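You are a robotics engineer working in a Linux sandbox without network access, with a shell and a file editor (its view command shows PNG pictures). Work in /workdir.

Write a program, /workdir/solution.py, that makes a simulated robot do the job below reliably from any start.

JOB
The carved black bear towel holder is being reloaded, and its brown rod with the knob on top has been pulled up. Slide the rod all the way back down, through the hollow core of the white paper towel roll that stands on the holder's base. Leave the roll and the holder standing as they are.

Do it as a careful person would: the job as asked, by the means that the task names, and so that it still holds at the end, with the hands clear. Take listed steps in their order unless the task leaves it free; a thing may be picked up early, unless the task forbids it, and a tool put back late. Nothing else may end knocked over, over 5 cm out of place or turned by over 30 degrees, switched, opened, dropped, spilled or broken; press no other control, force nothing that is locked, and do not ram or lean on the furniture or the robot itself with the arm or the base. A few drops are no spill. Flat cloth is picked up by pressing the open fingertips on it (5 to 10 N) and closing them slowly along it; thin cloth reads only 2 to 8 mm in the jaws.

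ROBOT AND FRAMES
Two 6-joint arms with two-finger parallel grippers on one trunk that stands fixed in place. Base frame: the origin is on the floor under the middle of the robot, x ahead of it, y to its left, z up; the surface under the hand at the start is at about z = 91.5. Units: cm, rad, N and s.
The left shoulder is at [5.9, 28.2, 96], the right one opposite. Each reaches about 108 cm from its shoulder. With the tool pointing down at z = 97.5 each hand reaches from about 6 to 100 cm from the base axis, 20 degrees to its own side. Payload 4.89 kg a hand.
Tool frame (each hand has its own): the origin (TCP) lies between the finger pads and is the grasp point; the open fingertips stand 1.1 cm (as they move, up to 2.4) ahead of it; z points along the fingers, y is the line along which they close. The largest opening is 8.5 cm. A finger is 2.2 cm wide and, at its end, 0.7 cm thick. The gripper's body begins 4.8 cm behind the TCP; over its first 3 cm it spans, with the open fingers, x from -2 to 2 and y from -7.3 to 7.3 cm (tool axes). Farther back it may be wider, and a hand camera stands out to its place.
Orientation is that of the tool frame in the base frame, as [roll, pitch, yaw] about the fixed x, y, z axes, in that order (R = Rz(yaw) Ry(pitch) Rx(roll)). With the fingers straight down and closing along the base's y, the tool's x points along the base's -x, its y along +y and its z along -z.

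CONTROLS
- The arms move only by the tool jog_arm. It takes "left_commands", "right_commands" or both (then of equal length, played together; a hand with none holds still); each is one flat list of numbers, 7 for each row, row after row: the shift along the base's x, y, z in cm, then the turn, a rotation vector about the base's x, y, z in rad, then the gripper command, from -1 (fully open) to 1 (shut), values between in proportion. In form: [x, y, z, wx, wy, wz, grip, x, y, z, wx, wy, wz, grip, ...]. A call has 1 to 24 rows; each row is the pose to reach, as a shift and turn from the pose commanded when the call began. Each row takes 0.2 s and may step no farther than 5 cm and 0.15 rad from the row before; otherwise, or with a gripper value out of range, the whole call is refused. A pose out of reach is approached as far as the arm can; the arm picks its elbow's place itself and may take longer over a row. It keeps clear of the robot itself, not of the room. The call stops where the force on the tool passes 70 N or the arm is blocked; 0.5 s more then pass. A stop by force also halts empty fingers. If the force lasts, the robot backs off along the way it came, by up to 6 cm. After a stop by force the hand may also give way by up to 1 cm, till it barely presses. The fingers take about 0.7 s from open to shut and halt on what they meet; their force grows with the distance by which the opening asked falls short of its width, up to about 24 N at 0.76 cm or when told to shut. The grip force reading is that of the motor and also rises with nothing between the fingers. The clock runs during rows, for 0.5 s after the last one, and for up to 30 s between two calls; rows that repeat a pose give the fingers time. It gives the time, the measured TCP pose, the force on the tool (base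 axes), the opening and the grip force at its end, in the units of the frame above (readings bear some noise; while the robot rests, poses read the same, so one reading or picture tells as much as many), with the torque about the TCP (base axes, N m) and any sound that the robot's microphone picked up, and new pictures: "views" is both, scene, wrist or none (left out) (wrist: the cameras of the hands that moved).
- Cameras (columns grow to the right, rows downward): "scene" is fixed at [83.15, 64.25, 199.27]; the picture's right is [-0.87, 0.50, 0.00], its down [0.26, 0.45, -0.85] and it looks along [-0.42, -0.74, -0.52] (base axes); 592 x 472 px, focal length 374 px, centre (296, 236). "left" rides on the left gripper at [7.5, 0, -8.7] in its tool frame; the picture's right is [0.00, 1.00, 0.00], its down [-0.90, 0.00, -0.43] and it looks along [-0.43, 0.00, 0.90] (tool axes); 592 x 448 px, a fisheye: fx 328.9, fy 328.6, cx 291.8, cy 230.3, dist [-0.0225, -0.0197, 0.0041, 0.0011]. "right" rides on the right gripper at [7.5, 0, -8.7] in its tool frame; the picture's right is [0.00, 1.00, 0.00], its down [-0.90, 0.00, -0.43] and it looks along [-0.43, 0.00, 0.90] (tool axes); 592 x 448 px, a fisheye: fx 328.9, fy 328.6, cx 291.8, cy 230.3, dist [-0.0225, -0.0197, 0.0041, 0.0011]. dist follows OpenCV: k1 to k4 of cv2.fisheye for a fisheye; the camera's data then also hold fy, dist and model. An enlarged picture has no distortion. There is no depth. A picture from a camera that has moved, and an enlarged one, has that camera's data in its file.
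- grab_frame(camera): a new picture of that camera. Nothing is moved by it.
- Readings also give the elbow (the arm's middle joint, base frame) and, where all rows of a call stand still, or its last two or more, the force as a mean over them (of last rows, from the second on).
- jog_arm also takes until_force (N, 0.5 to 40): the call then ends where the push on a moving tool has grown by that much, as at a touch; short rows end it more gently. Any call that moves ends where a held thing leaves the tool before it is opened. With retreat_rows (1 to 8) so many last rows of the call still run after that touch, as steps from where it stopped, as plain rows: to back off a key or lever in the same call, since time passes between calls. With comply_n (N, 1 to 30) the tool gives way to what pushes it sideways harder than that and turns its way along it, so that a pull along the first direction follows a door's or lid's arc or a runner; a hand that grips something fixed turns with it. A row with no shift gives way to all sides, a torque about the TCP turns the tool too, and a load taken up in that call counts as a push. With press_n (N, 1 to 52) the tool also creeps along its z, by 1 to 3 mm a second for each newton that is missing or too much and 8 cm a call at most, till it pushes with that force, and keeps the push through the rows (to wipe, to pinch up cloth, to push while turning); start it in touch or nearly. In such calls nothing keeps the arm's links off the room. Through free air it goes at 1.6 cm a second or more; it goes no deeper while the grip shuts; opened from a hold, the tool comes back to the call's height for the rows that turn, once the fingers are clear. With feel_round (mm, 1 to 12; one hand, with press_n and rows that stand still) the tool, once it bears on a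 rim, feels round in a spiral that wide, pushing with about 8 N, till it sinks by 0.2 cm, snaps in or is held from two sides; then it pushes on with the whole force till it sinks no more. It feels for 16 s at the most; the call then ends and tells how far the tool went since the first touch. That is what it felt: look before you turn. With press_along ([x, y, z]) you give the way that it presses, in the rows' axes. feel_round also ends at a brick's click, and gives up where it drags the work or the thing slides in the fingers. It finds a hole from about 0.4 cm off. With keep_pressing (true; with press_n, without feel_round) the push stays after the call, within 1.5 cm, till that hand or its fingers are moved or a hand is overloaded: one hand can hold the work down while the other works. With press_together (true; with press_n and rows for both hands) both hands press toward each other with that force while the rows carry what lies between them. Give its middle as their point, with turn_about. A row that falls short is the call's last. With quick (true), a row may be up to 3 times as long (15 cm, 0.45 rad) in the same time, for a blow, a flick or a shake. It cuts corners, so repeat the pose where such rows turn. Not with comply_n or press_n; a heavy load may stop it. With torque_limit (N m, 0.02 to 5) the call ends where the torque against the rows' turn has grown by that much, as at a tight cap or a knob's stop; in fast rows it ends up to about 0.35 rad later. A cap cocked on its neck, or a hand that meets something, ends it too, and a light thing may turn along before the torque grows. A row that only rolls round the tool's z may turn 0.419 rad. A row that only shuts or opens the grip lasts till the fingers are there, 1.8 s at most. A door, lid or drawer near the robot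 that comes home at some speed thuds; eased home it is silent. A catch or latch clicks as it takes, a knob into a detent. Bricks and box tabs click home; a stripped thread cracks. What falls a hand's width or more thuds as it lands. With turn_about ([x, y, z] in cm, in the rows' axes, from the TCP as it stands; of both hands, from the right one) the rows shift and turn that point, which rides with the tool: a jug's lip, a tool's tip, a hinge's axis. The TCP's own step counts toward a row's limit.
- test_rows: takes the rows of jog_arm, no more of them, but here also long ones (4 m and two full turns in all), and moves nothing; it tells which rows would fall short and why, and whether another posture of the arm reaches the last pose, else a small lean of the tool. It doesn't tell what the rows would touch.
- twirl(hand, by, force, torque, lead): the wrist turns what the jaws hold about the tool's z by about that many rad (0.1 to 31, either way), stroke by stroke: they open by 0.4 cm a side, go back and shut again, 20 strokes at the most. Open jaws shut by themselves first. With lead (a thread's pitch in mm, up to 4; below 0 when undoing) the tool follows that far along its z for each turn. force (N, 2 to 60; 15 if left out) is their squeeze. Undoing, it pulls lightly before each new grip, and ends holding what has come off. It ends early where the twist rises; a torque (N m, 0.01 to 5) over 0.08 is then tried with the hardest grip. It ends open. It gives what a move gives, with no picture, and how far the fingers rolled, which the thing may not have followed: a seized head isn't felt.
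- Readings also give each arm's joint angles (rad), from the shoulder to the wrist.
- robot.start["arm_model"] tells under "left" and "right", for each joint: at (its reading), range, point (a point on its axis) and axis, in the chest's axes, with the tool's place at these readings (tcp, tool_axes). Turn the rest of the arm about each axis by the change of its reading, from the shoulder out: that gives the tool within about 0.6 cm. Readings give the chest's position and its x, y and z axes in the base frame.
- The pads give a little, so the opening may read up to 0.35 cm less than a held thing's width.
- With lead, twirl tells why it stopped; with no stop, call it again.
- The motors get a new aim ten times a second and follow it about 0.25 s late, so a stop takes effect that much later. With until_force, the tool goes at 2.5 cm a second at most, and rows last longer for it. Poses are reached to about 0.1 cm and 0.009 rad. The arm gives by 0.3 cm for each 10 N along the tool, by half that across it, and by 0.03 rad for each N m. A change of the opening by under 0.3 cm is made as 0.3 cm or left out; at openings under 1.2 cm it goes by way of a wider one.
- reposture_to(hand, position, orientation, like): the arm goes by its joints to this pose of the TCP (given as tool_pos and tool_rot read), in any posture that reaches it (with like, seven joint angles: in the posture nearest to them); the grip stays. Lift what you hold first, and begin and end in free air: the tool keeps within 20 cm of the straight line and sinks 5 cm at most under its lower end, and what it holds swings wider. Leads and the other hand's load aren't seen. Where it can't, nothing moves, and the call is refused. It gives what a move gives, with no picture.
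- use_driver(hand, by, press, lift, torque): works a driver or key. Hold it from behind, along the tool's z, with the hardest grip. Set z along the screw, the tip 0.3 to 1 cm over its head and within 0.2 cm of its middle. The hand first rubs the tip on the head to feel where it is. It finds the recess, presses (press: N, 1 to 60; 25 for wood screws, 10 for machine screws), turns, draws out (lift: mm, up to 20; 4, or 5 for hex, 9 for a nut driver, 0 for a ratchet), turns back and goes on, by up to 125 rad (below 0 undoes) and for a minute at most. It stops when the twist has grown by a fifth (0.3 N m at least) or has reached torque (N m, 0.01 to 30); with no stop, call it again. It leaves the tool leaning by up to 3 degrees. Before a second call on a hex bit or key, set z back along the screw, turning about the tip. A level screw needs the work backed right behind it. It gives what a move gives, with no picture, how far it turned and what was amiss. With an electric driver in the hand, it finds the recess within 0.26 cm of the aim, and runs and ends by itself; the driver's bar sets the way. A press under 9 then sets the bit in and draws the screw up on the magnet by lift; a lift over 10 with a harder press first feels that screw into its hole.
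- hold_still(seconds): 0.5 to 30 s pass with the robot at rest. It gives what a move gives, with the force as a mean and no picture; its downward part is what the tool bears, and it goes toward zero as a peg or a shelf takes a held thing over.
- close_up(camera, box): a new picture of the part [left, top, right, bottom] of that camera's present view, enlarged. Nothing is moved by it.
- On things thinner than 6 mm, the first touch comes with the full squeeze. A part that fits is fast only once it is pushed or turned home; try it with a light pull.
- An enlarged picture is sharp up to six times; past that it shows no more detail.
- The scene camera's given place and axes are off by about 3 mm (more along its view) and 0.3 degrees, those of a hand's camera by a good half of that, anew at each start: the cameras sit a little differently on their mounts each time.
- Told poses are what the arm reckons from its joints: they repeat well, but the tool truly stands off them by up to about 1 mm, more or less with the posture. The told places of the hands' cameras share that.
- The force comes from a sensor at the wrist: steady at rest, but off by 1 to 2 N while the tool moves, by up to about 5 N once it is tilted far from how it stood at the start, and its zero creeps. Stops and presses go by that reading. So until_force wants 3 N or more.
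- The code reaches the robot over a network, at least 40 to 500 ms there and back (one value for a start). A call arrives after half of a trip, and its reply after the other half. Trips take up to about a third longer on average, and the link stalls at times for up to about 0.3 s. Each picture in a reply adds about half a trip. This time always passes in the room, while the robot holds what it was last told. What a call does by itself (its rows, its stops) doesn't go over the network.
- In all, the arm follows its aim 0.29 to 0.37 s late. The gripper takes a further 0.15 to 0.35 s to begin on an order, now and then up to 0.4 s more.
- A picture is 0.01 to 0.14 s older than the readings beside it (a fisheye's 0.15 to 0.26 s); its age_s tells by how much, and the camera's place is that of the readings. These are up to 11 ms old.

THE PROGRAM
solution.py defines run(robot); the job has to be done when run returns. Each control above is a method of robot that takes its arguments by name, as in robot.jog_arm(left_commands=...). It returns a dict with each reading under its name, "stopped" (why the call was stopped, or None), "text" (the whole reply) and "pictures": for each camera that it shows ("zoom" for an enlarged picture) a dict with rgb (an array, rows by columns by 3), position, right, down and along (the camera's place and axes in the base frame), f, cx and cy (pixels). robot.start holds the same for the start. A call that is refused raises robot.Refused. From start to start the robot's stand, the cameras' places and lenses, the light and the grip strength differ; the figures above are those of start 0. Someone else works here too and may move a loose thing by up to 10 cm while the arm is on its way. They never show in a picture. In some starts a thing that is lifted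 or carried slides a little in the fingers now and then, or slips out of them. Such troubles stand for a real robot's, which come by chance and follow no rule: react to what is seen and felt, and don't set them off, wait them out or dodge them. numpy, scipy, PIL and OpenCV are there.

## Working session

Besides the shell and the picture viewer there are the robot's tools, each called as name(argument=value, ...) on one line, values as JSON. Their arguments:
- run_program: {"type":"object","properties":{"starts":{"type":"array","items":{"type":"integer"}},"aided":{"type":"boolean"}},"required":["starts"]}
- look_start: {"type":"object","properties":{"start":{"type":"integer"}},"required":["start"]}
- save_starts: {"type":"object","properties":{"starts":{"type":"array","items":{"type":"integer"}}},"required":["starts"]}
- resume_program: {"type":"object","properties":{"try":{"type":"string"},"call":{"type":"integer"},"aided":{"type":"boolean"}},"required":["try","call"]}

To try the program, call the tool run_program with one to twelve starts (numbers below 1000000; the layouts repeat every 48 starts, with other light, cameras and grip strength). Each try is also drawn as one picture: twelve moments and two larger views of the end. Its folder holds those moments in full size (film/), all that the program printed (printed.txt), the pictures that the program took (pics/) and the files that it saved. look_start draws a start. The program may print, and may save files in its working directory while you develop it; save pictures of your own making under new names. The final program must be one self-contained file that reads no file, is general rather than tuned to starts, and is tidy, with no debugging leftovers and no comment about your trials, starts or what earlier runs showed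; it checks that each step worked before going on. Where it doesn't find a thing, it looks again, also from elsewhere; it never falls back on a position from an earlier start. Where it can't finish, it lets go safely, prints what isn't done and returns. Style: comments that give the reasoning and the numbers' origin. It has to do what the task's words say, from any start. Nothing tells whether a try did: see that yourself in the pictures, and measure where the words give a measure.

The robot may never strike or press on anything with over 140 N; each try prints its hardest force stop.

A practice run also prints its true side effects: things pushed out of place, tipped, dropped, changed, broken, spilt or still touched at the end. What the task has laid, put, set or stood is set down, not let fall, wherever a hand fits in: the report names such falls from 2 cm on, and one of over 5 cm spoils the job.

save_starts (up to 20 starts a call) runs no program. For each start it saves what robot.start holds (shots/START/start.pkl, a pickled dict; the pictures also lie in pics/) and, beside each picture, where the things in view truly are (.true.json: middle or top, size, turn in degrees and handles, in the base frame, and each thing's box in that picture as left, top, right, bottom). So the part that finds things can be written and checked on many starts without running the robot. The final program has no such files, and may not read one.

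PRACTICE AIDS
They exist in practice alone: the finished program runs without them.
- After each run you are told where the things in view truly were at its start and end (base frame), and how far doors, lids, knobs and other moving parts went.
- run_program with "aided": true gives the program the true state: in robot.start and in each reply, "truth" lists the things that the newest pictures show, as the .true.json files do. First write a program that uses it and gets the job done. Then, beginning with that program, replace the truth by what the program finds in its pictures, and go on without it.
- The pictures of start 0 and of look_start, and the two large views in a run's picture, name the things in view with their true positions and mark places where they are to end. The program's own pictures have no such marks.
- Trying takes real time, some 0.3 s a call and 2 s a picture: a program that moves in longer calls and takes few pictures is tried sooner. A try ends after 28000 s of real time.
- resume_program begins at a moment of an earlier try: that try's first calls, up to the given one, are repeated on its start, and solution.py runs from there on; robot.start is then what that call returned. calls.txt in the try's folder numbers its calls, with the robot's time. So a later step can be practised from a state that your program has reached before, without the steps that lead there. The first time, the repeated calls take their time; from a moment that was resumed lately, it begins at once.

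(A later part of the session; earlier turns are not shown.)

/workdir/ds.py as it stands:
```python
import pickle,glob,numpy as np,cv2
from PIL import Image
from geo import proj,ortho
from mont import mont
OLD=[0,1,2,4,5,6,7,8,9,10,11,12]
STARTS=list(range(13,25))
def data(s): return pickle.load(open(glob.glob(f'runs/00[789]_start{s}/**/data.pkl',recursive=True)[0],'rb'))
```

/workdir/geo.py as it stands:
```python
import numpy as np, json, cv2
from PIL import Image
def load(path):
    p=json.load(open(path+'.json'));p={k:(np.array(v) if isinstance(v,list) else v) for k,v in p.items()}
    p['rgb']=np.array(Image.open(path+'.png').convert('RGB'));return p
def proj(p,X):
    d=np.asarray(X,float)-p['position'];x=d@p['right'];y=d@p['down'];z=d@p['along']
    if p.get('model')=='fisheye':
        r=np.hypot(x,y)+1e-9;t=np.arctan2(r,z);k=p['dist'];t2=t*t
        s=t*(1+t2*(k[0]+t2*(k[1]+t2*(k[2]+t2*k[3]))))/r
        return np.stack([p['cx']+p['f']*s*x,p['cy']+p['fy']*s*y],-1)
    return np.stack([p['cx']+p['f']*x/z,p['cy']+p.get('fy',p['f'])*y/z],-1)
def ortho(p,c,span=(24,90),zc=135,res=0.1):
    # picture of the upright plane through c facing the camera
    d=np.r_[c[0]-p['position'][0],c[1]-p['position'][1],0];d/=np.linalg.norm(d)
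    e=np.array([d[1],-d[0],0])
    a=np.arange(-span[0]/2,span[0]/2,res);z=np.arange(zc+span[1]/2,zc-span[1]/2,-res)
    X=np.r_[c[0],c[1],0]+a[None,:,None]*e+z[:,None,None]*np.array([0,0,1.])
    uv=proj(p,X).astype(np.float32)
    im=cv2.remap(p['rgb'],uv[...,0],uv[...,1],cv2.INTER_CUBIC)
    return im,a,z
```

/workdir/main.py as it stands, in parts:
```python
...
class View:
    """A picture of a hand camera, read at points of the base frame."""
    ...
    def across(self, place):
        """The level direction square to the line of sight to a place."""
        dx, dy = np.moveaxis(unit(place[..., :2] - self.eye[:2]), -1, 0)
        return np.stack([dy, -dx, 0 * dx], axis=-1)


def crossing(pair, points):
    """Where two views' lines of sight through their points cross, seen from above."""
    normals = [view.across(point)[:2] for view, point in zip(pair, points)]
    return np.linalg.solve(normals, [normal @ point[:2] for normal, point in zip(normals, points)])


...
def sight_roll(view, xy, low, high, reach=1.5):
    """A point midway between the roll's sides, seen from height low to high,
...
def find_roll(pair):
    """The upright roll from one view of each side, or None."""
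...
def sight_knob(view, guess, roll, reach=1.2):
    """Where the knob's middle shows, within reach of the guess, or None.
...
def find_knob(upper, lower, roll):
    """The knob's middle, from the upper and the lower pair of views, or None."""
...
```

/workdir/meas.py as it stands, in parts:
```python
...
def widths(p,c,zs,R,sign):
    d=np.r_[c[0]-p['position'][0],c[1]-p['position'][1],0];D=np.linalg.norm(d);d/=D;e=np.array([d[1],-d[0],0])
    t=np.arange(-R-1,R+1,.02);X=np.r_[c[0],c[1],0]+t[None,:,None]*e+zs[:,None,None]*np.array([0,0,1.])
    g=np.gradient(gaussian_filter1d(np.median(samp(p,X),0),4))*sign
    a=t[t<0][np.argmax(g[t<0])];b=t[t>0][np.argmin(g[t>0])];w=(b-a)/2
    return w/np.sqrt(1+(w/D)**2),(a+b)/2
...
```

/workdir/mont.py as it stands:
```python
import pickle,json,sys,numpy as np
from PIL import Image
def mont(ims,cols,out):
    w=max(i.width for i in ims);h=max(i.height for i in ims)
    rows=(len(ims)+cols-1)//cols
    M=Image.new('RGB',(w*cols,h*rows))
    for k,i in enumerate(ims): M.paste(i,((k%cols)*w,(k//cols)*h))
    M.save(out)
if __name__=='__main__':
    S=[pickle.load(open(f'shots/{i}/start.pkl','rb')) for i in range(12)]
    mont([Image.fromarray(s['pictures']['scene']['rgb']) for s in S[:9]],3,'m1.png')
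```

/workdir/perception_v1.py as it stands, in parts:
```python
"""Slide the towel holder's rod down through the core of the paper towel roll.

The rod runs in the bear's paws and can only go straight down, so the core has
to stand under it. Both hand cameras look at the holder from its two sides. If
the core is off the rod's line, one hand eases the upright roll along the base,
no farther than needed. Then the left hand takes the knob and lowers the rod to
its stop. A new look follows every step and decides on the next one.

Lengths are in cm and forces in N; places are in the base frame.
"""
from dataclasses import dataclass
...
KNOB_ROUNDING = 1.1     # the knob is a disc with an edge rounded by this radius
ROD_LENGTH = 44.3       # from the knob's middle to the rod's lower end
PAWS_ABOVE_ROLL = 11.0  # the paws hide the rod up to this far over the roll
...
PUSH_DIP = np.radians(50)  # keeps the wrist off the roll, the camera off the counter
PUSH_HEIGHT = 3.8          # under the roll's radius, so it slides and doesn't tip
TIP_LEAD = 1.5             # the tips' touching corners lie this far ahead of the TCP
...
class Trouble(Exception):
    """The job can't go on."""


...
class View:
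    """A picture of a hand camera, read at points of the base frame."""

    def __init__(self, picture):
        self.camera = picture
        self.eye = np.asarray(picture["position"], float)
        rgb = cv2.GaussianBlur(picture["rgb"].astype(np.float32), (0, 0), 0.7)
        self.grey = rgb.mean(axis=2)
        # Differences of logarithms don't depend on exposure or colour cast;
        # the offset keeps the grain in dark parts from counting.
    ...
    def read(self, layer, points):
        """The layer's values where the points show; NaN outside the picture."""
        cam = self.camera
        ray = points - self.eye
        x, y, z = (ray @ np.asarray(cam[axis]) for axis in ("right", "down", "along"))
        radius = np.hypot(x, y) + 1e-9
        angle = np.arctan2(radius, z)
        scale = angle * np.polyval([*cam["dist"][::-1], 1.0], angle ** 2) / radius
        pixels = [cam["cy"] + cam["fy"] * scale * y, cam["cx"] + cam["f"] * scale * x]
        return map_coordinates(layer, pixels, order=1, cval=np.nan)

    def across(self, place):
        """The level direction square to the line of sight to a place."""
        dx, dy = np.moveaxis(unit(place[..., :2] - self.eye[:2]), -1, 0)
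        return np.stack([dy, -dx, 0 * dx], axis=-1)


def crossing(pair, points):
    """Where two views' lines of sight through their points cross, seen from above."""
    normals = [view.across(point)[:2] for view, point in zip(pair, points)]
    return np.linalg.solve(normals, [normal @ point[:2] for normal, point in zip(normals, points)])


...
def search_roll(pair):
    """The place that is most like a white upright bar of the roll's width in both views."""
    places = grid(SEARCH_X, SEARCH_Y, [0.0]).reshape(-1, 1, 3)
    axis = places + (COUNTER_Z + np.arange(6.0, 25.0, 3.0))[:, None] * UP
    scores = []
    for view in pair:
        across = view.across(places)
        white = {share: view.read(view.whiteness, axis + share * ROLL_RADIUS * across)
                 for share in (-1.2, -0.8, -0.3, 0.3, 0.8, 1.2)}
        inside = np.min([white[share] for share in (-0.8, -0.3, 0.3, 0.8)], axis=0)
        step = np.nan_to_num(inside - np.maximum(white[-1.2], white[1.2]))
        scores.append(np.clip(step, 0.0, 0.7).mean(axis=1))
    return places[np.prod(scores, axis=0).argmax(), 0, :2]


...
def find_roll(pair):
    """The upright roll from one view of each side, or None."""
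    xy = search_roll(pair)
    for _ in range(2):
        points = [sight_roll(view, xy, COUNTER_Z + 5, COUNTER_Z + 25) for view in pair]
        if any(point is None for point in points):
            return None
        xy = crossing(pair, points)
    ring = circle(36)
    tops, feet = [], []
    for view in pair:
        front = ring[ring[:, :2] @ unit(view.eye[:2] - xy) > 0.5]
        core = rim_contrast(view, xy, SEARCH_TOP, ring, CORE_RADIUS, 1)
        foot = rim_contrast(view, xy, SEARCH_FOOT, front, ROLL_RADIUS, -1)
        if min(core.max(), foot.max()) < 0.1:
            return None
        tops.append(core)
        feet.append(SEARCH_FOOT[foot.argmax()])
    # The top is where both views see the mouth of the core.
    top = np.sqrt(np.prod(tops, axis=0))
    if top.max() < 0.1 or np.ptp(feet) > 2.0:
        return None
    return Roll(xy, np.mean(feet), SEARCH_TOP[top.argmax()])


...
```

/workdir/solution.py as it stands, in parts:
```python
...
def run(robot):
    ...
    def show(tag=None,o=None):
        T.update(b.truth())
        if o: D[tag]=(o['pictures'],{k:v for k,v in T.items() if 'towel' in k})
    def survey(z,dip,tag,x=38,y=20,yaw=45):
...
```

```bash
cd /workdir && cat > evalc.py <<'E'
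from ds import *
import main as S
np.set_printoptions(precision=2,suppress=True,linewidth=200,sign=' ',floatmode='fixed')
rng=np.random.default_rng(0)
for s in STARTS:
    D=data(s);V=lambda tag,c:S.View(D[tag][0][c]);P=lambda tag:[V(tag,c) for c in ('left','right')]
    tr=lambda tag:np.array(D[tag][1]['paper towel roll']['centre'][:2])
    roll=S.find_roll(P('low0'));knob=S.find_knob(P('high0'),P('low0'),roll);rs=S.LAST
    k=np.array(D['low0'][1]['towel holder rod']['handles'][0])
    L,R=P('prepush')
    pl=S.sight_roll(L,roll.xy,96.5,116.5);pr=S.sight_roll(R,roll.xy,roll.foot+1,roll.foot+8)
    xy=S.crossing([L,R],[pl,pr])
    L2=V('pushed','left');p2=S.sight_roll(L2,xy+tr('pushed')-tr('low0')+rng.normal(0,.5,2),96.5,116.5)
    moved=(p2[:2]-(xy+tr('pushed')-tr('low0')))@L2.across(p2)[:2]
    roll1=S.find_roll(P('low1'));knob1=S.find_knob(P('high1'),P('low1'),roll1)
    C,R3=P('pregrasp');kc=S.sight_knob(C,knob1,roll1);r0=S.LAST
    fake=[]
    for i in range(12):
        a=rng.uniform(0,6.28);g=knob1+rng.uniform(2.5,10)*np.array([np.cos(a),np.sin(a),0]);f=S.sight_knob(C,g,roll1)
        if f is not None: fake.append(S.LAST)
    p3=S.sight_roll(R3,roll1.xy,96.5,116.5)
    print(s,'prepush',xy-tr('low0'),'goal err',xy+knob[:2]-roll.xy-k[:2],'moved %.2f'%moved,'knob',kc-k,'%.2f'%((kc-k)@C.across(k)),'ratio %.2f'%r0,'fake %d %.2f'%(len(fake),max(fake+[0])),'still %.2f'%np.linalg.norm(p3[:2]-roll1.xy))
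E
python3 evalc.py
```

```text
Traceback (most recent call last):
  File "/workdir/evalc.py", line 12, in <module>
    xy=S.crossing([L,R],[pl,pr])
  File "/workdir/main.py", line 143, in crossing
    normals = [view.across(point)[:2] for view, point in zip(pair, points)]
               ~~~~~~~~~~~^^^^^^^
  File "/workdir/main.py", line 137, in across
    dx, dy = np.moveaxis(unit(place[..., :2] - self.eye[:2]), -1, 0)
                              ~~~~~^^^^^^^^^
TypeError: 'NoneType' object is not subscriptable
```

```bash
cd /workdir && cat > rect2.py <<'E'
from ds import *
from PIL import ImageDraw
ims=[]
for s in STARTS:
    D=data(s);p=D['prepush'][0]['right'];k=D['low0'][1]['paper towel roll']['centre']
    im,a,z=ortho(p,k,span=(16,16),zc=99,res=.04)
    I=Image.fromarray(im);d=ImageDraw.Draw(I)
    for x in (-5.03,5.03):
        for y in (100,200,300): d.line([((x+8)/.04,y),((x+8)/.04,y+20)],fill=(0,255,0))
    ims.append(I)
mont(ims,4,'m1.png')
E
python3 rect2.py
```

```text
(no output)
```

View /workdir/m1.png

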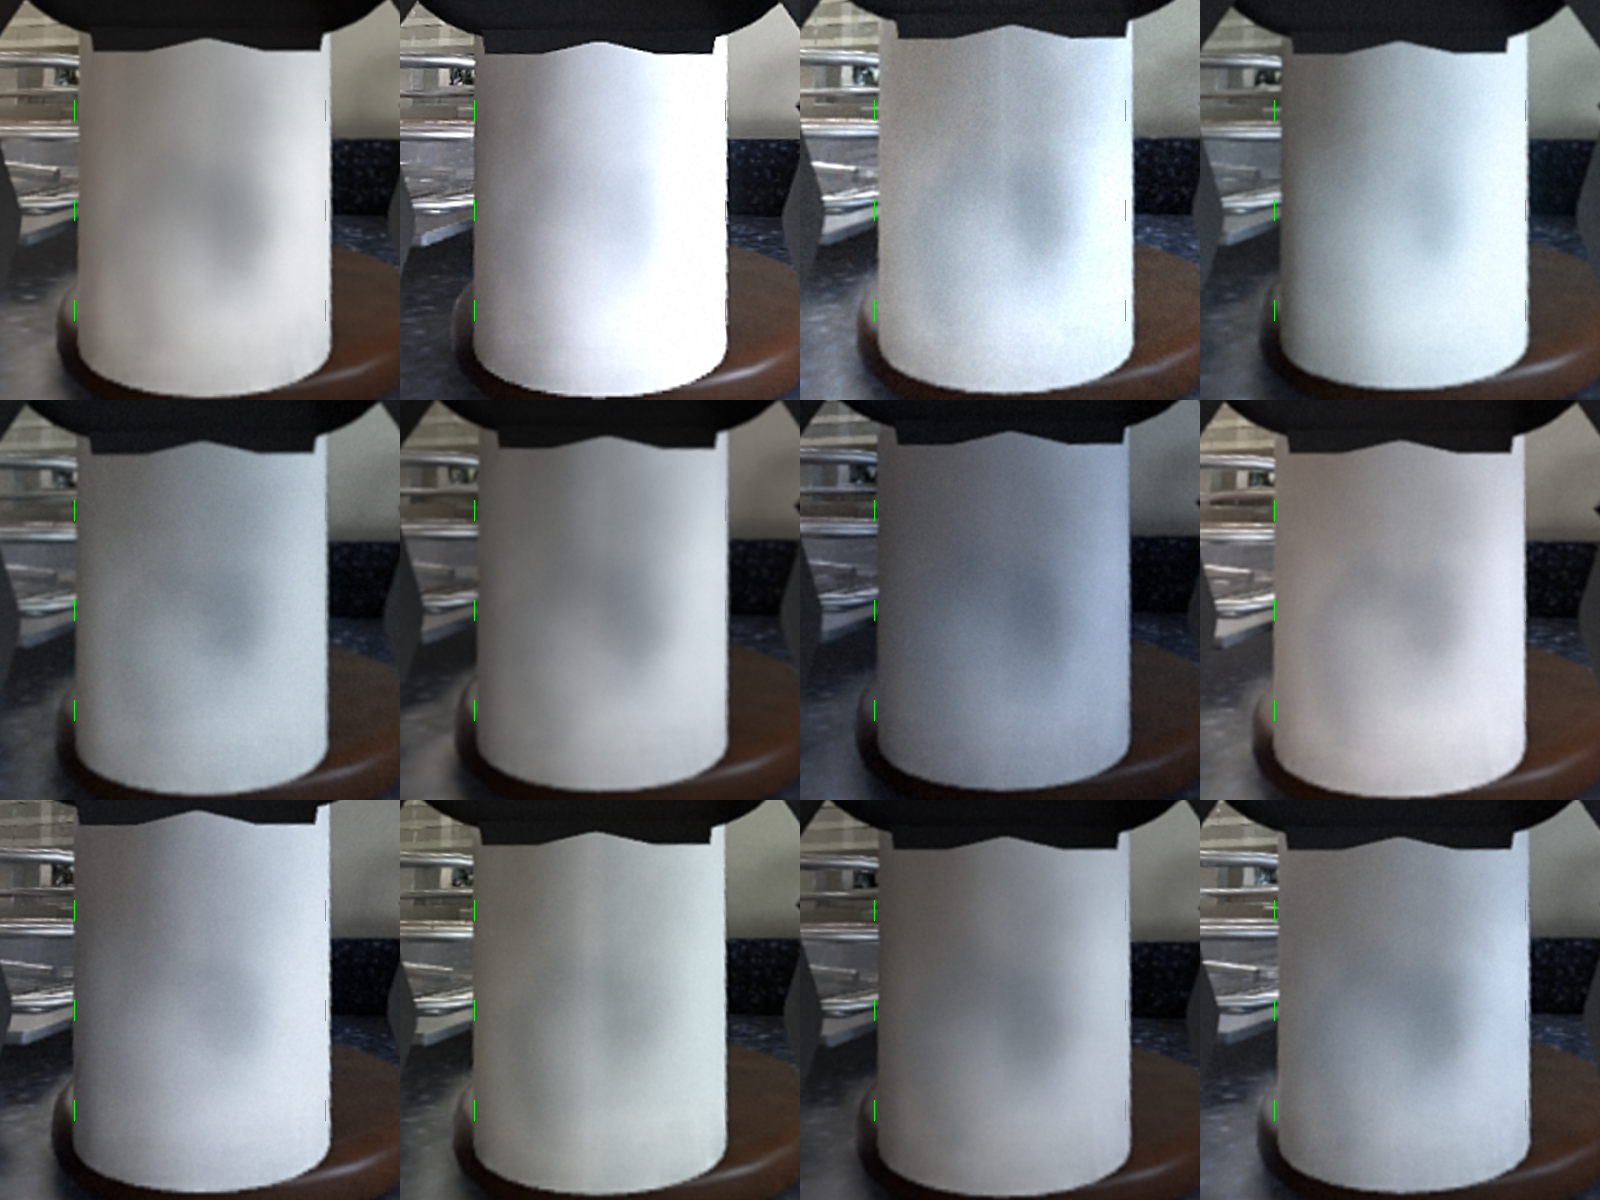

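```bash
cd /workdir && cat > evalc.py <<'E'
from ds import *
import main as S
np.set_printoptions(precision=2,suppress=True,linewidth=200,sign=' ',floatmode='fixed')
rng=np.random.default_rng(0)
for s in STARTS:
    D=data(s);V=lambda tag,c:S.View(D[tag][0][c]);P=lambda tag:[V(tag,c) for c in ('left','right')]
    tr=lambda tag:np.array(D[tag][1]['paper towel roll']['centre'][:2])
    roll=S.find_roll(P('low0'))
    k=np.array(D['low0'][1]['towel holder rod']['handles'][0])
    L,R=P('prepush')
    pl=S.sight_roll(L,roll.xy,96.5,116.5);xy=roll.xy
    L2=V('pushed','left');p2=S.sight_roll(L2,xy+tr('pushed')-tr('low0')+rng.normal(0,.5,2),96.5,116.5)
    moved=(p2[:2]-(xy+tr('pushed')-tr('low0')))@L2.across(p2)[:2]
    roll1=S.find_roll(P('low1'));knob1=S.find_knob(P('high1'),P('low1'),roll1)
    C,R3=P('pregrasp');kc=S.sight_knob(C,knob1,roll1);r0=S.LAST
    fake=[];fr=0
    for i in range(12):
        a=rng.uniform(0,6.28);d=rng.uniform(2.5,10)*np.array([np.cos(a),np.sin(a),0]);f=S.sight_knob(C,knob1+d,roll1)
        if f is not None: fake.append(S.LAST)
        q=S.sight_roll(R3,roll1.xy+d[:2],96.5,116.5)
        fr+= q is not None and np.linalg.norm(q[:2]-roll1.xy-d[:2])<.4
    p3=S.sight_roll(R3,roll1.xy,96.5,116.5)
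    C2=V('released','left');k2=np.array(D['released'][1]['towel holder rod']['handles'][0]);kc2=S.sight_knob(C2,k2+[.3,.3,-.3],roll1)
    print(s,'pre %.2f'%np.linalg.norm(pl[:2]-xy),'moved %.2f'%moved,'knob',kc-k,'%.2f'%((kc-k)@C.across(k)),'ratio %.2f'%r0,'fake %d %.2f'%(len(fake),max(fake+[0])),'still %.2f'%np.linalg.norm(p3[:2]-roll1.xy),fr,'home %.2f %.2f'%((kc2-k2)@C2.across(k2),S.LAST))
E
python3 evalc.py
```

```text
13 pre 0.00 moved 0.05 knob [ 0.16 -0.13 -0.02] 0.05 ratio 1.81 fake 9 1.93 still 0.04 0 home -0.04 1.49
14 pre 0.02 moved -0.03 knob [ 0.08  0.15 -0.09] -0.17 ratio 1.79 fake 9 1.59 still 0.02 0 home 0.08 1.47
15 pre 0.00 moved 0.05 knob [ 0.03 -0.25 -0.15] 0.21 ratio 1.89 fake 6 1.38 still 0.00 0 home 0.14 1.52
16 pre 0.02 moved 0.05 knob [ 0.09 -0.10 -0.15] 0.05 ratio 1.78 fake 5 1.46 still 0.00 0 home 0.02 1.53
17 pre 0.02 moved -0.00 knob [-0.23  0.00 -0.18] 0.10 ratio 1.79 fake 8 1.72 still 0.06 1 home 0.38 1.46
18 pre 0.00 moved 0.02 knob [ 0.12  0.02  0.02] -0.06 ratio 1.72 fake 6 1.55 still 0.02 0 home 0.20 1.40
19 pre 0.00 moved 0.01 knob [ 0.15  0.08 -0.22] -0.13 ratio 1.79 fake 5 1.37 still 0.04 0 home -0.04 1.52
20 pre 0.02 moved 0.02 knob [ 0.08  0.21 -0.31] -0.23 ratio 1.89 fake 9 1.70 still 0.02 0 home -0.22 1.51
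21 pre 0.02 moved -0.01 knob [-0.10 -0.09 -0.32] 0.12 ratio 1.82 fake 8 1.75 still 0.04 0 home 0.08 1.52
22 pre 0.00 moved -0.04 knob [-0.06 -0.02 -0.23] 0.05 ratio 1.86 fake 8 1.90 still 0.02 0 home 0.02 1.49
23 pre 0.02 moved 0.02 knob [ 0.06 -0.13 -0.38] 0.10 ratio 1.70 fake 3 1.81 still 0.04 0 home 0.38 1.44
24 pre 0.02 moved -0.11 knob [-0.02 -0.28 -0.17] 0.27 ratio 1.92 fake 8 1.68 still 0.02 0 home 0.20 1.53
```

```bash
cd /workdir && cp main.py perception_v2.py && cat > main.py <<'E'
"""Slide the towel holder's rod down through the core of the paper towel roll.

The rod runs in the bear's paws and can only go straight down, so the core has
to stand under it. Both hand cameras look at the holder from its two sides. If
the core is off the rod's line, one hand eases the upright roll along the base,
no farther than needed. Then the left hand takes the knob and lowers the rod to
its stop. A new look follows every step and decides on the next one.

Lengths are in cm and forces in N; places are in the base frame.
"""
from contextlib import contextmanager
from dataclasses import dataclass

import cv2
import numpy as np
from scipy import ndimage
from scipy.spatial.transform import Rotation

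# Sizes of the things, measured on them in the hand cameras' pictures.
ROLL_RADIUS = 4.9
ROLL_HEIGHT = 27.5
CORE_RADIUS = 2.0
ROD_RADIUS = 0.9
KNOB_RADIUS = 2.0
KNOB_ROUNDING = 1.1     # the knob is a disc with an edge rounded by this radius
ROD_LENGTH = 44.3       # from the knob's middle to the rod's lower end
PAWS_ABOVE_ROLL = 11.0  # the paws hide the rod up to this far over the roll

# The rod has 1.1 cm of play in the core. The roll is to stay as it stands, so
# it is pushed only till the rod is about half of that off the core's middle.
# The other half is left for the error of a look: at 40 cm, a pixel and the
# error of a camera's mount make about 1.3 mm each.
LEAVE_OFF = 0.5
LOOK_ERROR = 0.35

# Where the roll is searched: the counter between the hands, and for its foot
# the heights that a flat base on that counter can have.
COUNTER_Z = 91.5
SEARCH_X = np.arange(30.0, 82.0, 0.5)
SEARCH_Y = np.arange(-22.0, 22.0, 0.5)
SEARCH_FOOT = COUNTER_Z + np.arange(-2.0, 8.0, 0.1)
ROLL_BELLY = COUNTER_Z + np.linspace(5.0, 25.0, 30)   # heights clear of both its ends

# Look-outs of the left hand, mirrored for the right: x, y, a lift and the yaw
# in degrees. From the first, the two lines of sight cross squarely over the
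# counter's middle; the others serve for looking again from elsewhere.
LOOKOUTS = [(38.0, 20.0, 0.0, -45.0), (42.0, 27.0, 2.0, -58.0), (37.0, 18.0, -2.0, -35.0)]
# Tool height and dip for the two pictures from there. The camera looks 25
# degrees above the tool's axis: the upper picture takes in a raised knob, the
# lower one the roll from its foot to its core, and a lowered knob.
UPPER_LOOK = (154.0, np.radians(25))
LOWER_LOOK = (143.0, np.radians(47))

# The roll is wider than the jaws, so half open fingertips cradle and push it.
FULL_OPENING = 8.5
CRADLE_OPENING = 6.0
PUSH_DIP = np.radians(50)        # keeps the wrist off the roll, the camera off the counter
PUSH_YAW_LIMIT = np.radians(60)  # farther round, the bear's side is in the hand's way
PUSH_HEIGHT = 4.0                # under the roll's radius, so it slides and doesn't tip
TIP_LEAD = 1.5                   # the tips' touching corners lie this far ahead of the TCP
CRADLE_REACH = TIP_LEAD + np.sqrt(ROLL_RADIUS ** 2 - (CRADLE_OPENING / 2) ** 2)

# The knob is taken level, from the front left, as the bear's snout stands to
# the right behind the rod. It lies a little ahead of the TCP, still well on the
# pads, so that the fingertips don't stand out behind it.
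KNOB_YAW = np.radians(-25)
KNOB_AHEAD = 0.5
KNOB_STANDOFF = 10.0
KNOB_RELEASE = 2 * KNOB_RADIUS + 2.5   # opening that frees the knob, short of the snout
END_CLEARANCE = 2.0                    # a rod that is lifted again ends this far over the roll

# Roll and rod slide with about 2 N, and the force reading is off by up to 2 N
# in motion: a push that grows by more than this has met something.
TOUCH_FORCE = 7.0
# Row lengths. A stop takes hold 0.3 s late and the arm gives 1 mm for 3 N, so
# where a touch is due the hand creeps at 1 cm/s, which adds 10 N at the most.
FREE_STEP, FREE_TURN = 4.0, 0.12
GUARDED_STEP, CREEP_STEP = 1.0, 0.2
REST_ROWS = 2                  # they let the arm settle before a picture is taken
MOVING_ROWS = 24 - REST_ROWS
ROUNDS = 8                     # the job takes three looks; the rest is for second goes

UP = np.array([0.0, 0.0, 1.0])
SIDE = {"left": 1.0, "right": -1.0}
OTHER = {"left": "right", "right": "left"}


class Trouble(Exception):
    """The job can't go on."""


class Setback(Exception):
    """A step didn't work, but may after a new look."""


class MissedCore(Setback):
    """The rod's end met the paper beside the core."""


@dataclass
class Roll:
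    xy: np.ndarray
    foot: float

    @property
    def top(self):
        return self.foot + ROLL_HEIGHT


def at(xy, z):
    return np.array([xy[0], xy[1], z])


def unit(v):
    return v / np.linalg.norm(v, axis=-1, keepdims=True)


def level(yaw):
    """The level unit vector of that heading (or one for each of many)."""
    return np.stack([np.cos(yaw), np.sin(yaw), 0 * yaw], axis=-1)


def circle(count):
    return level(np.linspace(0, 2 * np.pi, count, endpoint=False))


def grid(xs, ys, zs):
    return np.stack(np.meshgrid(xs, ys, zs, indexing="ij"), axis=-1).reshape(-1, 3)


# ---------------------------------------------------------------- seeing

class View:
    """A picture of a hand camera, read at points of the base frame."""

    def __init__(self, picture):
        self.camera = picture
        self.eye = np.asarray(picture["position"], float)
        rgb = cv2.GaussianBlur(picture["rgb"].astype(np.float32), (0, 0), 0.7)
        self.grey = rgb.mean(axis=2)
        # Differences of logarithms don't depend on exposure or colour cast;
        # the offset keeps the grain in dark parts from counting.
        logs = np.log(rgb + 15.0)
        red, green, blue = np.moveaxis(logs, 2, 0)
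        self.light, self.redness, self.yellowness = green, red - green, green - blue
        self.whiteness = logs.min(axis=2)

    def read(self, layer, points):
        """The layer's values where the points show; NaN outside the picture."""
        cam = self.camera
        ray = points - self.eye
        x, y, z = (ray @ np.asarray(cam[axis]) for axis in ("right", "down", "along"))
        radius = np.hypot(x, y) + 1e-9
        angle = np.arctan2(radius, z)
        scale = angle * np.polyval([*cam["dist"][::-1], 1.0], angle ** 2) / radius
        pixels = [cam["cy"] + cam["fy"] * scale * y, cam["cx"] + cam["f"] * scale * x]
        return ndimage.map_coordinates(layer, pixels, order=1, cval=np.nan)

    def across(self, place):
        """The level direction square to the line of sight to a place."""
        dx, dy = np.moveaxis(unit(place[..., :2] - self.eye[:2]), -1, 0)
        return np.stack([dy, -dx, 0 * dx], axis=-1)


def crossing(pair, points):
    """Where two views' lines of sight through their points cross, seen from above."""
    normals = [view.across(point)[:2] for view, point in zip(pair, points)]
    return np.linalg.solve(normals, [normal @ point[:2] for normal, point in zip(normals, points)])


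def search_roll(pair):
    """The place that is most like a white upright bar of the roll's width in both views."""
    places = grid(SEARCH_X, SEARCH_Y, [0.0])[:, None]
    axis = places + ROLL_BELLY[1::4, None] * UP
    scores = []
    for view in pair:
        half_width = ROLL_RADIUS * view.across(places)
        inside, beside = ([view.read(view.whiteness, axis + share * half_width) for share in shares]
                          for shares in ((-0.8, -0.3, 0.3, 0.8), (-1.2, 1.2)))
        step = np.nan_to_num(np.min(inside, axis=0) - np.max(beside, axis=0))
        # Twice as bright counts in full, so that no single glare decides.
        scores.append(np.clip(step, 0.0, np.log(2)).mean(axis=1))
    return places[np.prod(scores, axis=0).argmax(), 0, :2]


def sight_roll(view, xy, reach=1.5):
    """The point midway between the roll's sides, or None if it isn't within reach of xy."""
    step = 0.04
    across = view.across(xy)
    distance = np.linalg.norm(xy - view.eye[:2])
    half = round(ROLL_RADIUS / np.sqrt(1 - (ROLL_RADIUS / distance) ** 2) / step)
    slack = round(0.4 / step)   # a side may show this far off: blur, unsure distance
    count = half + round(reach / step) + 2 * slack
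    offsets = np.arange(-count, count + 1) * step
    grey = view.read(view.grey, at(xy, 0) + ROLL_BELLY[:, None, None] * UP + offsets[:, None] * across)
    grey = grey[np.isfinite(grey).all(axis=1)]
    if len(grey) < len(ROLL_BELLY) / 3:
        return None
    # The median over the height drops what stands behind the roll here and there.
    profile = np.median(grey, axis=0)
    slope = ndimage.gaussian_filter1d(profile, 3, order=1)
    middles = np.arange(half + 2 * slack, len(offsets) - half - 2 * slack)
    middle = middles[np.argmax(np.minimum(slope[middles - half], -slope[middles + half]))]
    near = np.arange(-slack, slack + 1)
    left = middle - half + near[np.argmax(slope[middle - half + near])]
    right = middle + half + near[np.argmin(slope[middle + half + near])]
    # Paper is far brighter than the counter and the bear beside it.
    if min(profile[left + slack] / (profile[left - slack] + 1),
           profile[right - slack] / (profile[right + slack] + 1)) < 1.25:
        return None
    return xy + (offsets[left] + offsets[right]) / 2 * across[:2]


def rim_contrast(view, xy, heights, directions, radius, paper_side):
    """How well a level rim round xy shows at each height, 0 to 1; paper_side is
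    +1 if the paper lies outside of that rim and -1 if it lies inside."""
    middles = at(xy, 0) + heights[:, None, None] * UP
    paper, other = (view.read(view.whiteness, middles + (radius + 0.4 * side) * directions)
                    for side in (paper_side, -paper_side))
    return ndimage.gaussian_filter1d(np.nan_to_num(paper - other).clip(0, 1).mean(axis=1), 1.5)


def find_roll(pair):
    """The upright roll from one view of each side, or None."""
    xy = search_roll(pair)
    for _ in range(2):
        points = [sight_roll(view, xy) for view in pair]
        if any(point is None for point in points):
            return None
        xy = crossing(pair, points)
    # Its height is where both views see the mouth of the core and, a roll's
    # length lower, at least one sees the near rim of the foot.
    ring = circle(36)
    mouth, foot = 1.0, 0.0
    for view in pair:
        front = ring[ring[:, :2] @ unit(view.eye[:2] - xy) > 0.5]
        mouth = mouth * rim_contrast(view, xy, SEARCH_FOOT + ROLL_HEIGHT, ring, CORE_RADIUS, 1)
        foot = foot + rim_contrast(view, xy, SEARCH_FOOT, front, ROLL_RADIUS, -1)
    score = np.cbrt(mouth * foot)
    return Roll(xy, SEARCH_FOOT[score.argmax()]) if score.max() > 0.15 else None


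def brownness(view, lower_view, roll):
    """A layer from 0 to 1 that tells the rod's red-brown wood from the rest."""
    # The roll's white top, seen by the same camera, tells that camera's colour cast.
    paper = at(roll.xy, roll.top) + (ROLL_RADIUS + CORE_RADIUS) / 2 * circle(12)
    red = view.redness - np.nanmedian(lower_view.read(lower_view.redness, paper))
    yellow = view.yellowness - np.nanmedian(lower_view.read(lower_view.yellowness, paper))
    # The rod is at least a fifth redder than paper and, unlike oak, more red than yellow.
    return np.clip(red / 0.2, 0, 1) * np.clip((red - yellow + 0.1) / 0.2, 0, 1)


def knob_likeness(view, brown, roll, places):
    """How much each place looks like a brown knob that ends a brown shaft, 0 to 1.

    It is worked out on the upright plane through the roll's axis, which each
    place's line of sight passes through.
    """
    cell, half_width, height = 0.2, 24.0, 64.0
    across = view.across(roll.xy)
    corner = at(roll.xy, roll.top) - half_width * across
    plane = corner + np.arange(0, 2 * half_width, cell)[:, None, None] * across \
        + np.arange(0, height, cell)[:, None] * UP
    wood = np.nan_to_num(view.read(brown, plane))

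    def patch(aside, above, size):
        """The share of wood in a box that lies so far from each cell."""
        mean = ndimage.uniform_filter(wood, [round(length / cell) for length in size])
        return ndimage.shift(mean, (-aside / cell, -above / cell), order=1)

    # Boxes that fit well inside the knob and the shaft are wood; the same boxes
    # over the knob and beside the shaft are not.
    knob_box, shaft_box = (3.4, 1.8), (1.0, 3.0)
    head = patch(0, 0, knob_box) - np.maximum(patch(0, 2.6, knob_box), patch(0, 3.2, shaft_box))
    neck = patch(0, -3.2, shaft_box) - (patch(-1.8, -3.2, shaft_box) + patch(1.8, -3.2, shaft_box)) / 2
    # The two cameras differ by about a cell on where a thing is.
    likeness = ndimage.maximum_filter(np.sqrt(head.clip(0) * neck.clip(0)), 3)
    ahead = np.cross(UP, across)
    rays = places - view.eye
    hits = view.eye + rays * ((corner - view.eye) @ ahead / (rays @ ahead))[:, None] - corner
    return ndimage.map_coordinates(likeness, [hits @ across / cell, hits[:, 2] / cell], order=1)


def sight_knob(view, guess, roll, reach=1.2):
    """Where the knob's middle shows, or None if it isn't within reach of the guess.

    The outline of the knob and of the shaft down to the paws is shifted over
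    the picture till it lies on the strongest changes of colour.
    """
    across = view.across(guess)
    upward = np.cross(across, unit(guess - view.eye))
    angle = np.radians(np.linspace(-60, 240, 30))[:, None]   # the shaft takes up the rest
    normals = np.cos(angle) * across + np.sin(angle) * upward
    knob = KNOB_ROUNDING * normals + (KNOB_RADIUS - KNOB_ROUNDING) * unit(normals * [1, 1, 0])
    drops = np.arange(KNOB_RADIUS, guess[2] - roll.top - PAWS_ABOVE_ROLL, 1.0)
    sides = np.repeat([across, -across], len(drops), axis=0)
    shaft = ROD_RADIUS * sides - np.tile(drops, 2)[:, None] * UP
    shifts = np.arange(-reach, reach + 0.01, 0.06)
    middles = guess + shifts[:, None, None] * across + shifts[:, None] * UP
    outline = middles[:, :, None] + np.vstack([knob, shaft])
    outward = 0.15 * np.vstack([normals, sides])   # about a pixel
    # Hue counts more than light: glints make the rim of the polished wood now
    # lighter and now darker than what lies behind it.
    steps = [weight * (view.read(layer, outline + outward) - view.read(layer, outline - outward))
             for weight, layer in ((1, view.light), (3, view.redness), (3, view.yellowness))]
    # The root lets many fair edges outweigh a few strong ones.
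    score = np.sqrt(np.linalg.norm(np.nan_to_num(steps), axis=0)).mean(axis=2)
    index = np.unravel_index(ndimage.gaussian_filter(score, 1.0).argmax(), score.shape)
    on_border = min(index) == 0 or max(index) == len(shifts) - 1
    return None if on_border else middles[index]


def find_knob(upper, lower, roll):
    """The knob's middle, from the upper and the lower pair of views, or None."""
    # Roll and rod both stand over the base, which is 19 cm wide.
    around = np.arange(-13.0, 13.0, 0.4)
    places = at(roll.xy, roll.top) + grid(around, around, np.arange(PAWS_ABOVE_ROLL, ROD_LENGTH + 8, 0.4))
    pairs = (upper, lower)
    scores = np.sqrt([np.prod([knob_likeness(view, brownness(view, lower_view, roll), roll, places)
                               for view, lower_view in zip(pair, lower)], axis=0) for pair in pairs])
    which, index = np.unravel_index(scores.argmax(), scores.shape)
    if scores[which, index] < 0.55:
        return None
    pair, knob = pairs[which], places[index]
    for _ in range(2):
        points = [sight_knob(view, knob, roll) for view in pair]
        if any(point is None for point in points):
            return None
        knob = at(crossing(pair, points), np.mean(points, axis=0)[2])
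    return knob


# ---------------------------------------------------------------- moving

def pointing(yaw, dip):
    """The tool's orientation with the fingers toward yaw and dipping by dip.
    The jaws close level, and the camera hangs below them."""
    along = np.cos(dip) * level(yaw) - np.sin(dip) * UP
    closing = level(yaw + np.pi / 2)
    return Rotation.from_matrix(np.column_stack([np.cross(closing, along), closing, along]))


class Arms:
    """The two arms, with their newest readings."""

    def __init__(self, robot):
        self.robot = robot
        self.readings = dict(robot.start)
        self.opening = dict.fromkeys(SIDE, FULL_OPENING)   # as asked, sent with every row

    def pose(self, hand):
        return (np.array(self.readings[f"{hand}_tool_pos"]),
                Rotation.from_euler("xyz", self.readings[f"{hand}_tool_rot"]))

    def look(self, hand):
        return View(self.robot.grab_frame(camera=hand)["pictures"][hand])

    def play(self, motions, rows, **options):
        """Makes each hand's motion (shift and turn, six numbers) in even rows.
        Tells whether they ran to their end."""
        calls = int(np.ceil(rows / MOVING_ROWS))
        count = int(np.ceil(rows / calls))
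        shares = np.minimum(np.arange(1, count + REST_ROWS + 1), count) / count / calls
        commands = {f"{hand}_commands": [float(number) for share in shares for number in
                                         (*(share * motion), 1 - 2 * self.opening[hand] / FULL_OPENING)]
                    for hand, motion in motions.items()}
        for _ in range(calls):
            self.readings.update(self.robot.jog_arm(**commands, **options))
            if self.readings["stopped"]:
                return False
        return True

    def go(self, **goals):
        """Takes each hand that is named straight through free air to its pose."""
        motions, rows = {}, 1
        for hand, (place, orientation) in goals.items():
            here, facing = self.pose(hand)
            shift, turn = place - here, (orientation * facing.inv()).as_rotvec()
            motions[hand] = np.concatenate([shift, turn])
            rows = max(rows, np.linalg.norm(shift) / FREE_STEP, np.linalg.norm(turn) / FREE_TURN)
        self.play(motions, rows)
        for hand, (place, _) in goals.items():
            if np.linalg.norm(self.pose(hand)[0] - place) > 1.0:
                raise Trouble(f"the {hand} hand didn't get to {place.round()}")

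    def feel(self, hand, shift, step):
        """Shifts the hand, ending at a touch. Tells whether it went all the way."""
        rows = max(1, np.linalg.norm(shift) / step)
        return self.play({hand: np.concatenate([shift, np.zeros(3)])}, rows, until_force=TOUCH_FORCE)

    def set_jaws(self, hand, opening):
        """Opens or shuts the jaws where the hand is, and gives the opening that they reach."""
        self.opening[hand] = opening
        self.play({hand: np.zeros(6)}, 5)   # 1 s: the fingers' delay and their travel
        return self.readings[f"{hand}_gripper_width"]


# ---------------------------------------------------------------- the steps

def go_to_lookout(arms, lookout, look):
    """Brings both hands there and gives their two views."""
    x, y, lift, yaw = lookout
    height, dip = look
    arms.go(**{hand: (np.array([x, side * y, height + lift]), pointing(side * np.radians(yaw), dip))
               for hand, side in SIDE.items()})
    return [arms.look(hand) for hand in SIDE]


def survey(arms):
    """Finds the roll and the knob's middle. The hands stay where they see the roll."""
    for lookout in LOOKOUTS:
        upper = go_to_lookout(arms, lookout, UPPER_LOOK)
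        lower = go_to_lookout(arms, lookout, LOWER_LOOK)
        roll = find_roll(lower)
        knob = None if roll is None else find_knob(upper, lower, roll)
        if knob is not None:
            return roll, knob
    raise Trouble("no look-out shows " + ("an upright roll" if roll is None else "the rod's knob"))


def check_unmoved(arms, watcher, roll):
    """Someone may move the roll, or the holder with it, while a hand is on its way."""
    seen = sight_roll(arms.look(watcher), roll.xy)
    if seen is None or np.linalg.norm(seen - roll.xy) > LOOK_ERROR:
        raise Setback("the roll is no longer where it was seen")


def push_roll(arms, roll, knob, leave_off):
    """Eases the roll toward the rod's line with one hand while the other one watches."""
    gap = knob[:2] - roll.xy
    wanted = gap - leave_off * unit(gap)
    yaw = np.clip(np.arctan2(gap[1], gap[0]), -PUSH_YAW_LIMIT, PUSH_YAW_LIMIT)
    way = level(yaw)
    if wanted @ way[:2] < np.linalg.norm(wanted) / 2:
        raise Trouble("the roll stands behind the rod, where no hand gets round it")
    goal = roll.xy + (wanted @ way[:2]) * way[:2]
    hand = "right" if yaw >= 0 else "left"   # the one that comes from behind the push
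    watcher = OTHER[hand]
    orientation = pointing(yaw, PUSH_DIP)
    touch = at(roll.xy, roll.foot + PUSH_HEIGHT) - CRADLE_REACH * way
    # The hand comes down on its own side, a hand's width clear of the roll.
    standoff = touch - 5.0 * way + 2.5 * UP
    beside = standoff + [0.0, 15.0 * SIDE[hand], 12.0]
    trail = []
    arms.opening[hand] = CRADLE_OPENING
    try:
        for place in (beside, standoff):
            trail.append(arms.pose(hand))
            arms.go(**{hand: (place, orientation)})
            check_unmoved(arms, watcher, roll)
        trail.append(arms.pose(hand))
        # It starts 1 cm short of the roll and then only ever advances by what the
        # roll is seen to lack, so the roll can't end up too far.
        advance = touch - 1.0 * way - arms.pose(hand)[0]
        for _ in range(5):
            if not arms.feel(hand, advance, 2 * CREEP_STEP):
                raise Setback("the push on the roll met something")
            view = arms.look(watcher)
            seen = sight_roll(view, (arms.pose(hand)[0] + (CRADLE_REACH + 0.5) * way)[:2])
            if seen is None:
                raise Setback("the roll isn't at the fingertips")
            across = view.across(seen)[:2]
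            lack = (goal - seen) @ across / (way[:2] @ across)
            if lack < LOOK_ERROR / 2:
                break
            advance = lack * way
    finally:
        for pose in reversed(trail):
            arms.go(**{hand: pose})
        arms.opening[hand] = FULL_OPENING


def holds_knob(arms):
    """The pads give by up to 0.35 cm; the shaft would read 2 cm less."""
    return abs(arms.readings["left_gripper_width"] - 2 * KNOB_RADIUS) < 0.6


@contextmanager
def knob_in_hand(arms, roll, knob):
    """Takes the knob with the left hand; afterwards lets go and withdraws, come what may.
    The rod stays where it is let go, as it rubs in the paws."""
    ahead, orientation = level(KNOB_YAW), pointing(KNOB_YAW, 0.0)
    standoff = knob - (KNOB_AHEAD + KNOB_STANDOFF) * ahead
    lookout = arms.pose("left")
    try:
        arms.go(left=(standoff, orientation))
        check_unmoved(arms, "right", roll)
        if sight_knob(arms.look("left"), knob, roll) is None:
            raise Setback("the knob isn't in front of the fingers")
        if not arms.feel("left", KNOB_STANDOFF * ahead, GUARDED_STEP):
            raise Setback("the hand met something on its way to the knob")
        check_unmoved(arms, "right", roll)
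        arms.set_jaws("left", 0.0)
        if not holds_knob(arms):
            raise Setback("the fingers didn't close on the knob")
        yield
    finally:
        arms.set_jaws("left", KNOB_RELEASE)
        arms.go(left=(at(standoff, arms.pose("left")[0][2]), orientation))
        arms.opening["left"] = FULL_OPENING
        arms.go(left=lookout)


def slide_end_to(arms, height, step):
    """Slides the held rod till its lower end is at that height. Tells whether it got there."""
    free = arms.feel("left", (height + ROD_LENGTH - arms.pose("left")[0][2]) * UP, step)
    if not holds_knob(arms):
        raise Setback("the knob slipped out of the fingers")
    return free


def lower_rod(arms, roll, knob):
    """Slides the rod into the core and on till it is felt to stop."""
    end = knob[2] - ROD_LENGTH
    inside, near_base = roll.top - 1.5, roll.foot + 1.0
    with knob_in_hand(arms, roll, knob):
        check_unmoved(arms, "right", roll)
        if end > inside and not slide_end_to(arms, inside, CREEP_STEP):
            slide_end_to(arms, roll.top + END_CLEARANCE, GUARDED_STEP)
            raise MissedCore("the rod met the roll's top")
        if end > near_base and not slide_end_to(arms, near_base, GUARDED_STEP):
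            raise Setback("the rod stopped part way down")
        # The base is about 2 cm thick, so the stop has to come before this depth.
        if slide_end_to(arms, roll.foot - 3.0, CREEP_STEP):
            raise Setback("the rod's stop wasn't felt")


def raise_rod(arms, roll, knob):
    """Lifts a rod that is down beside the core, so that the roll can go under it."""
    with knob_in_hand(arms, roll, knob):
        slide_end_to(arms, roll.top + END_CLEARANCE, GUARDED_STEP)


def thread_roll(arms):
    """Looks and takes the step that is due, till the rod is both felt and seen to be home."""
    leave_off, felt_stop = LEAVE_OFF, False
    for _ in range(ROUNDS):
        roll, knob = survey(arms)
        off = np.linalg.norm(knob[:2] - roll.xy)
        end = knob[2] - ROD_LENGTH
        in_core = end < roll.top - 1.0 and off < CORE_RADIUS
        print(f"The rod is {off:.1f} cm off the core's middle, its end {end - roll.foot:.1f} cm over the base.")
        # At home, the rod's end sits in the base, under the roll's foot.
        if felt_stop and in_core and end < roll.foot:
            return
        felt_stop = False
        try:
            if in_core or off < leave_off + LOOK_ERROR:
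                lower_rod(arms, roll, knob)
                felt_stop = True
            elif end < roll.top + END_CLEARANCE / 2:
                raise_rod(arms, roll, knob)
            else:
                push_roll(arms, roll, knob, leave_off)
        except Setback as setback:
            print(f"Looking again: {setback}.")
            if isinstance(setback, MissedCore):
                leave_off /= 2   # the look was off by more than was allowed for
    raise Trouble(f"it wasn't found home in {ROUNDS} looks")


def run(robot):
    try:
        thread_roll(Arms(robot))
    except (Trouble, robot.Refused) as trouble:
        print(f"Not done: the rod isn't known to be all the way down in the roll's core; {trouble}.")
    else:
        print("Done: the rod is all the way down in the roll's core, and the hands are clear.")
E
cp main.py solution.py; python3 -m pyflakes solution.py 2>&1 | head; python3 -c "import solution"
```

```text
python3.13: No module named pyflakes
```

run_program(starts=[40,41])

```text
start 40: the program ran to its end; ended at 74 s after 45 calls; force stops 0; side effects: none; picture: runs/010_start40/film.png
truly, at the start (base frame, cm): towel holder rod middle [51.5, 2.2, 149.0], slid to 30.91 (shut 0.0, open 31.0); paper towel roll middle [46.7, 1.0, 107.4], turned -90.0 degrees; wooden match middle [66.4, -28.3, 97.7], turned 153.0 degrees; carved bear towel holder middle [56.2, 1.0, 120.6], turned -90.0 degrees; wooden match middle [66.4, -29.7, 97.7], turned -153.0 degrees; wooden match middle [67.5, -27.6, 97.7], turned 90.0 degrees; wooden match middle [67.5, -30.4, 97.7], turned -90.0 degrees; wooden match middle [68.6, -28.3, 97.7], turned 27.0 degrees; wooden match middle [68.6, -29.7, 97.7], turned -27.0 degrees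; glass baking dish middle [70.5, 30.5, 99.5], turned -90.0 degrees; ice cream scoop middle [70.5, 30.5, 98.5], turned -90.0 degrees; small matchbox middle [66.5, -39.3, 96.7], turned -90.0 degrees; small matchbox tray middle [66.5, -39.3, 96.5], slid to 0.0 (shut 0.0, open 3.8); match holder middle [67.5, -29.0, 95.6], turned -90.0 degrees; large matchbox middle [65.5, -39.5, 93.9], turned -90.0 degrees; large matchbox tray middle [65.5, -39.5, 93.3], slid to 0.0 (shut 0.0, open 7.7)
truly, at the end (base frame, cm): towel holder rod middle [51.5, 2.3, 118.1], slid to -0.0 (shut 0.0, open 31.0); paper towel roll middle [50.9, 2.4, 107.4], turned -93.0 degrees; carved bear towel holder middle [56.2, 1.1, 120.6], turned -90.0 degrees
truly, parts that move: towel holder rod slides from 0 (shut) to 310 (open) mm: 309.1 at the start, -0 to 309.1 on the way, -0 at the end; small matchbox tray slides from 0 (shut) to 38 (open) mm: 0 at the start, 0 to 0 on the way, 0 at the end; large matchbox tray slides from 0 (shut) to 77 (open) mm: 0 at the start, 0 to 0 on the way, 0 at the end; cup cabinet left door turns from 0 (shut) to 105 (open) degrees: 0 at the start, 0 to 0 on the way, 0 at the end; dishwasher start button slides from 0 (shut) to 2 (open) mm: -0 at the start, -0 to -0 on the way, -0 at the end; dreamcatcher turns from -60 (shut) to 60 (open) degrees: 0 at the start, 0 to 0 on the way, 0 at the end
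The rod is 4.9 cm off the core's middle, its end 29.9 cm over the base.
The rod is 0.6 cm off the core's middle, its end 30.0 cm over the base.
The rod is 0.7 cm off the core's middle, its end -1.0 cm over the base.
Done: the rod is all the way down in the roll's core, and the hands are clear.

start 41: the program ran to its end; ended at 86 s after 45 calls; force stops 0; side effects: none; picture: runs/010_start41/film.png
truly, at the start (base frame, cm): towel holder rod middle [56.5, 2.2, 149.0], slid to 30.91 (shut 0.0, open 31.0); paper towel roll middle [51.7, 1.0, 107.4], turned -90.0 degrees; carved bear towel holder middle [61.2, 1.0, 120.6], turned -90.0 degrees; wooden match middle [72.5, -30.4, 97.7], turned -90.0 degrees; wooden match middle [73.6, -28.3, 97.7], turned 27.0 degrees; wooden match middle [73.6, -29.7, 97.7], turned -27.0 degrees; glass baking dish middle [75.5, 30.5, 99.5], turned -90.0 degrees; ice cream scoop middle [75.5, 30.5, 98.5], turned -90.0 degrees; small matchbox middle [71.5, -39.3, 96.7], turned -90.0 degrees; small matchbox tray middle [71.5, -39.3, 96.5], slid to 0.0 (shut 0.0, open 3.8); match holder middle [72.5, -29.0, 95.6], turned -90.0 degrees; large matchbox middle [70.5, -39.5, 93.9], turned -90.0 degrees; large matchbox tray middle [70.5, -39.5, 93.3], slid to 0.0 (shut 0.0, open 7.7); iron dish middle [70.5, -39.5, 92.2], turned -90.0 degrees; dish rack middle [78.5, 35.5, 99.3], turned -90.0 degrees; whistling kettle lid middle [85.0, -22.5, 105.0], turned -82.0 degrees
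truly, at the end (base frame, cm): towel holder rod middle [56.3, 2.0, 118.1], slid to -0.0 (shut 0.0, open 31.0); paper towel roll middle [55.9, 1.7, 107.4], turned -94.0 degrees; carved bear towel holder middle [61.1, 0.9, 120.6], turned -89.0 degrees
truly, parts that move: towel holder rod slides from 0 (shut) to 310 (open) mm: 309.1 at the start, -0 to 309.1 on the way, -0 at the end; small matchbox tray slides from 0 (shut) to 38 (open) mm: 0 at the start, 0 to 0 on the way, 0 at the end; large matchbox tray slides from 0 (shut) to 77 (open) mm: 0 at the start, 0 to 0 on the way, 0 at the end; cup cabinet left door turns from 0 (shut) to 105 (open) degrees: 0 at the start, 0 to 0 on the way, 0 at the end; dish cabinet left drawer slides from 0 (shut) to 424 (open) mm: 0 at the start, 0 to 0 on the way, 0 at the end; dishwasher start button slides from 0 (shut) to 2 (open) mm: -0 at the start, -0 to -0 on the way, -0 at the end; dishwasher cancel button slides from 0 (shut) to 2 (open) mm: -0 at the start, -0 to -0 on the way, -0 at the end; dreamcatcher turns from -60 (shut) to 60 (open) degrees: 0 at the start, 0 to 0 on the way, 0 at the end
The rod is 4.9 cm off the core's middle, its end 30.0 cm over the base.
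The rod is 0.4 cm off the core's middle, its end 29.9 cm over the base.
The rod is 0.6 cm off the core's middle, its end -1.1 cm over the base.
Done: the rod is all the way down in the roll's core, and the hands are clear.
```

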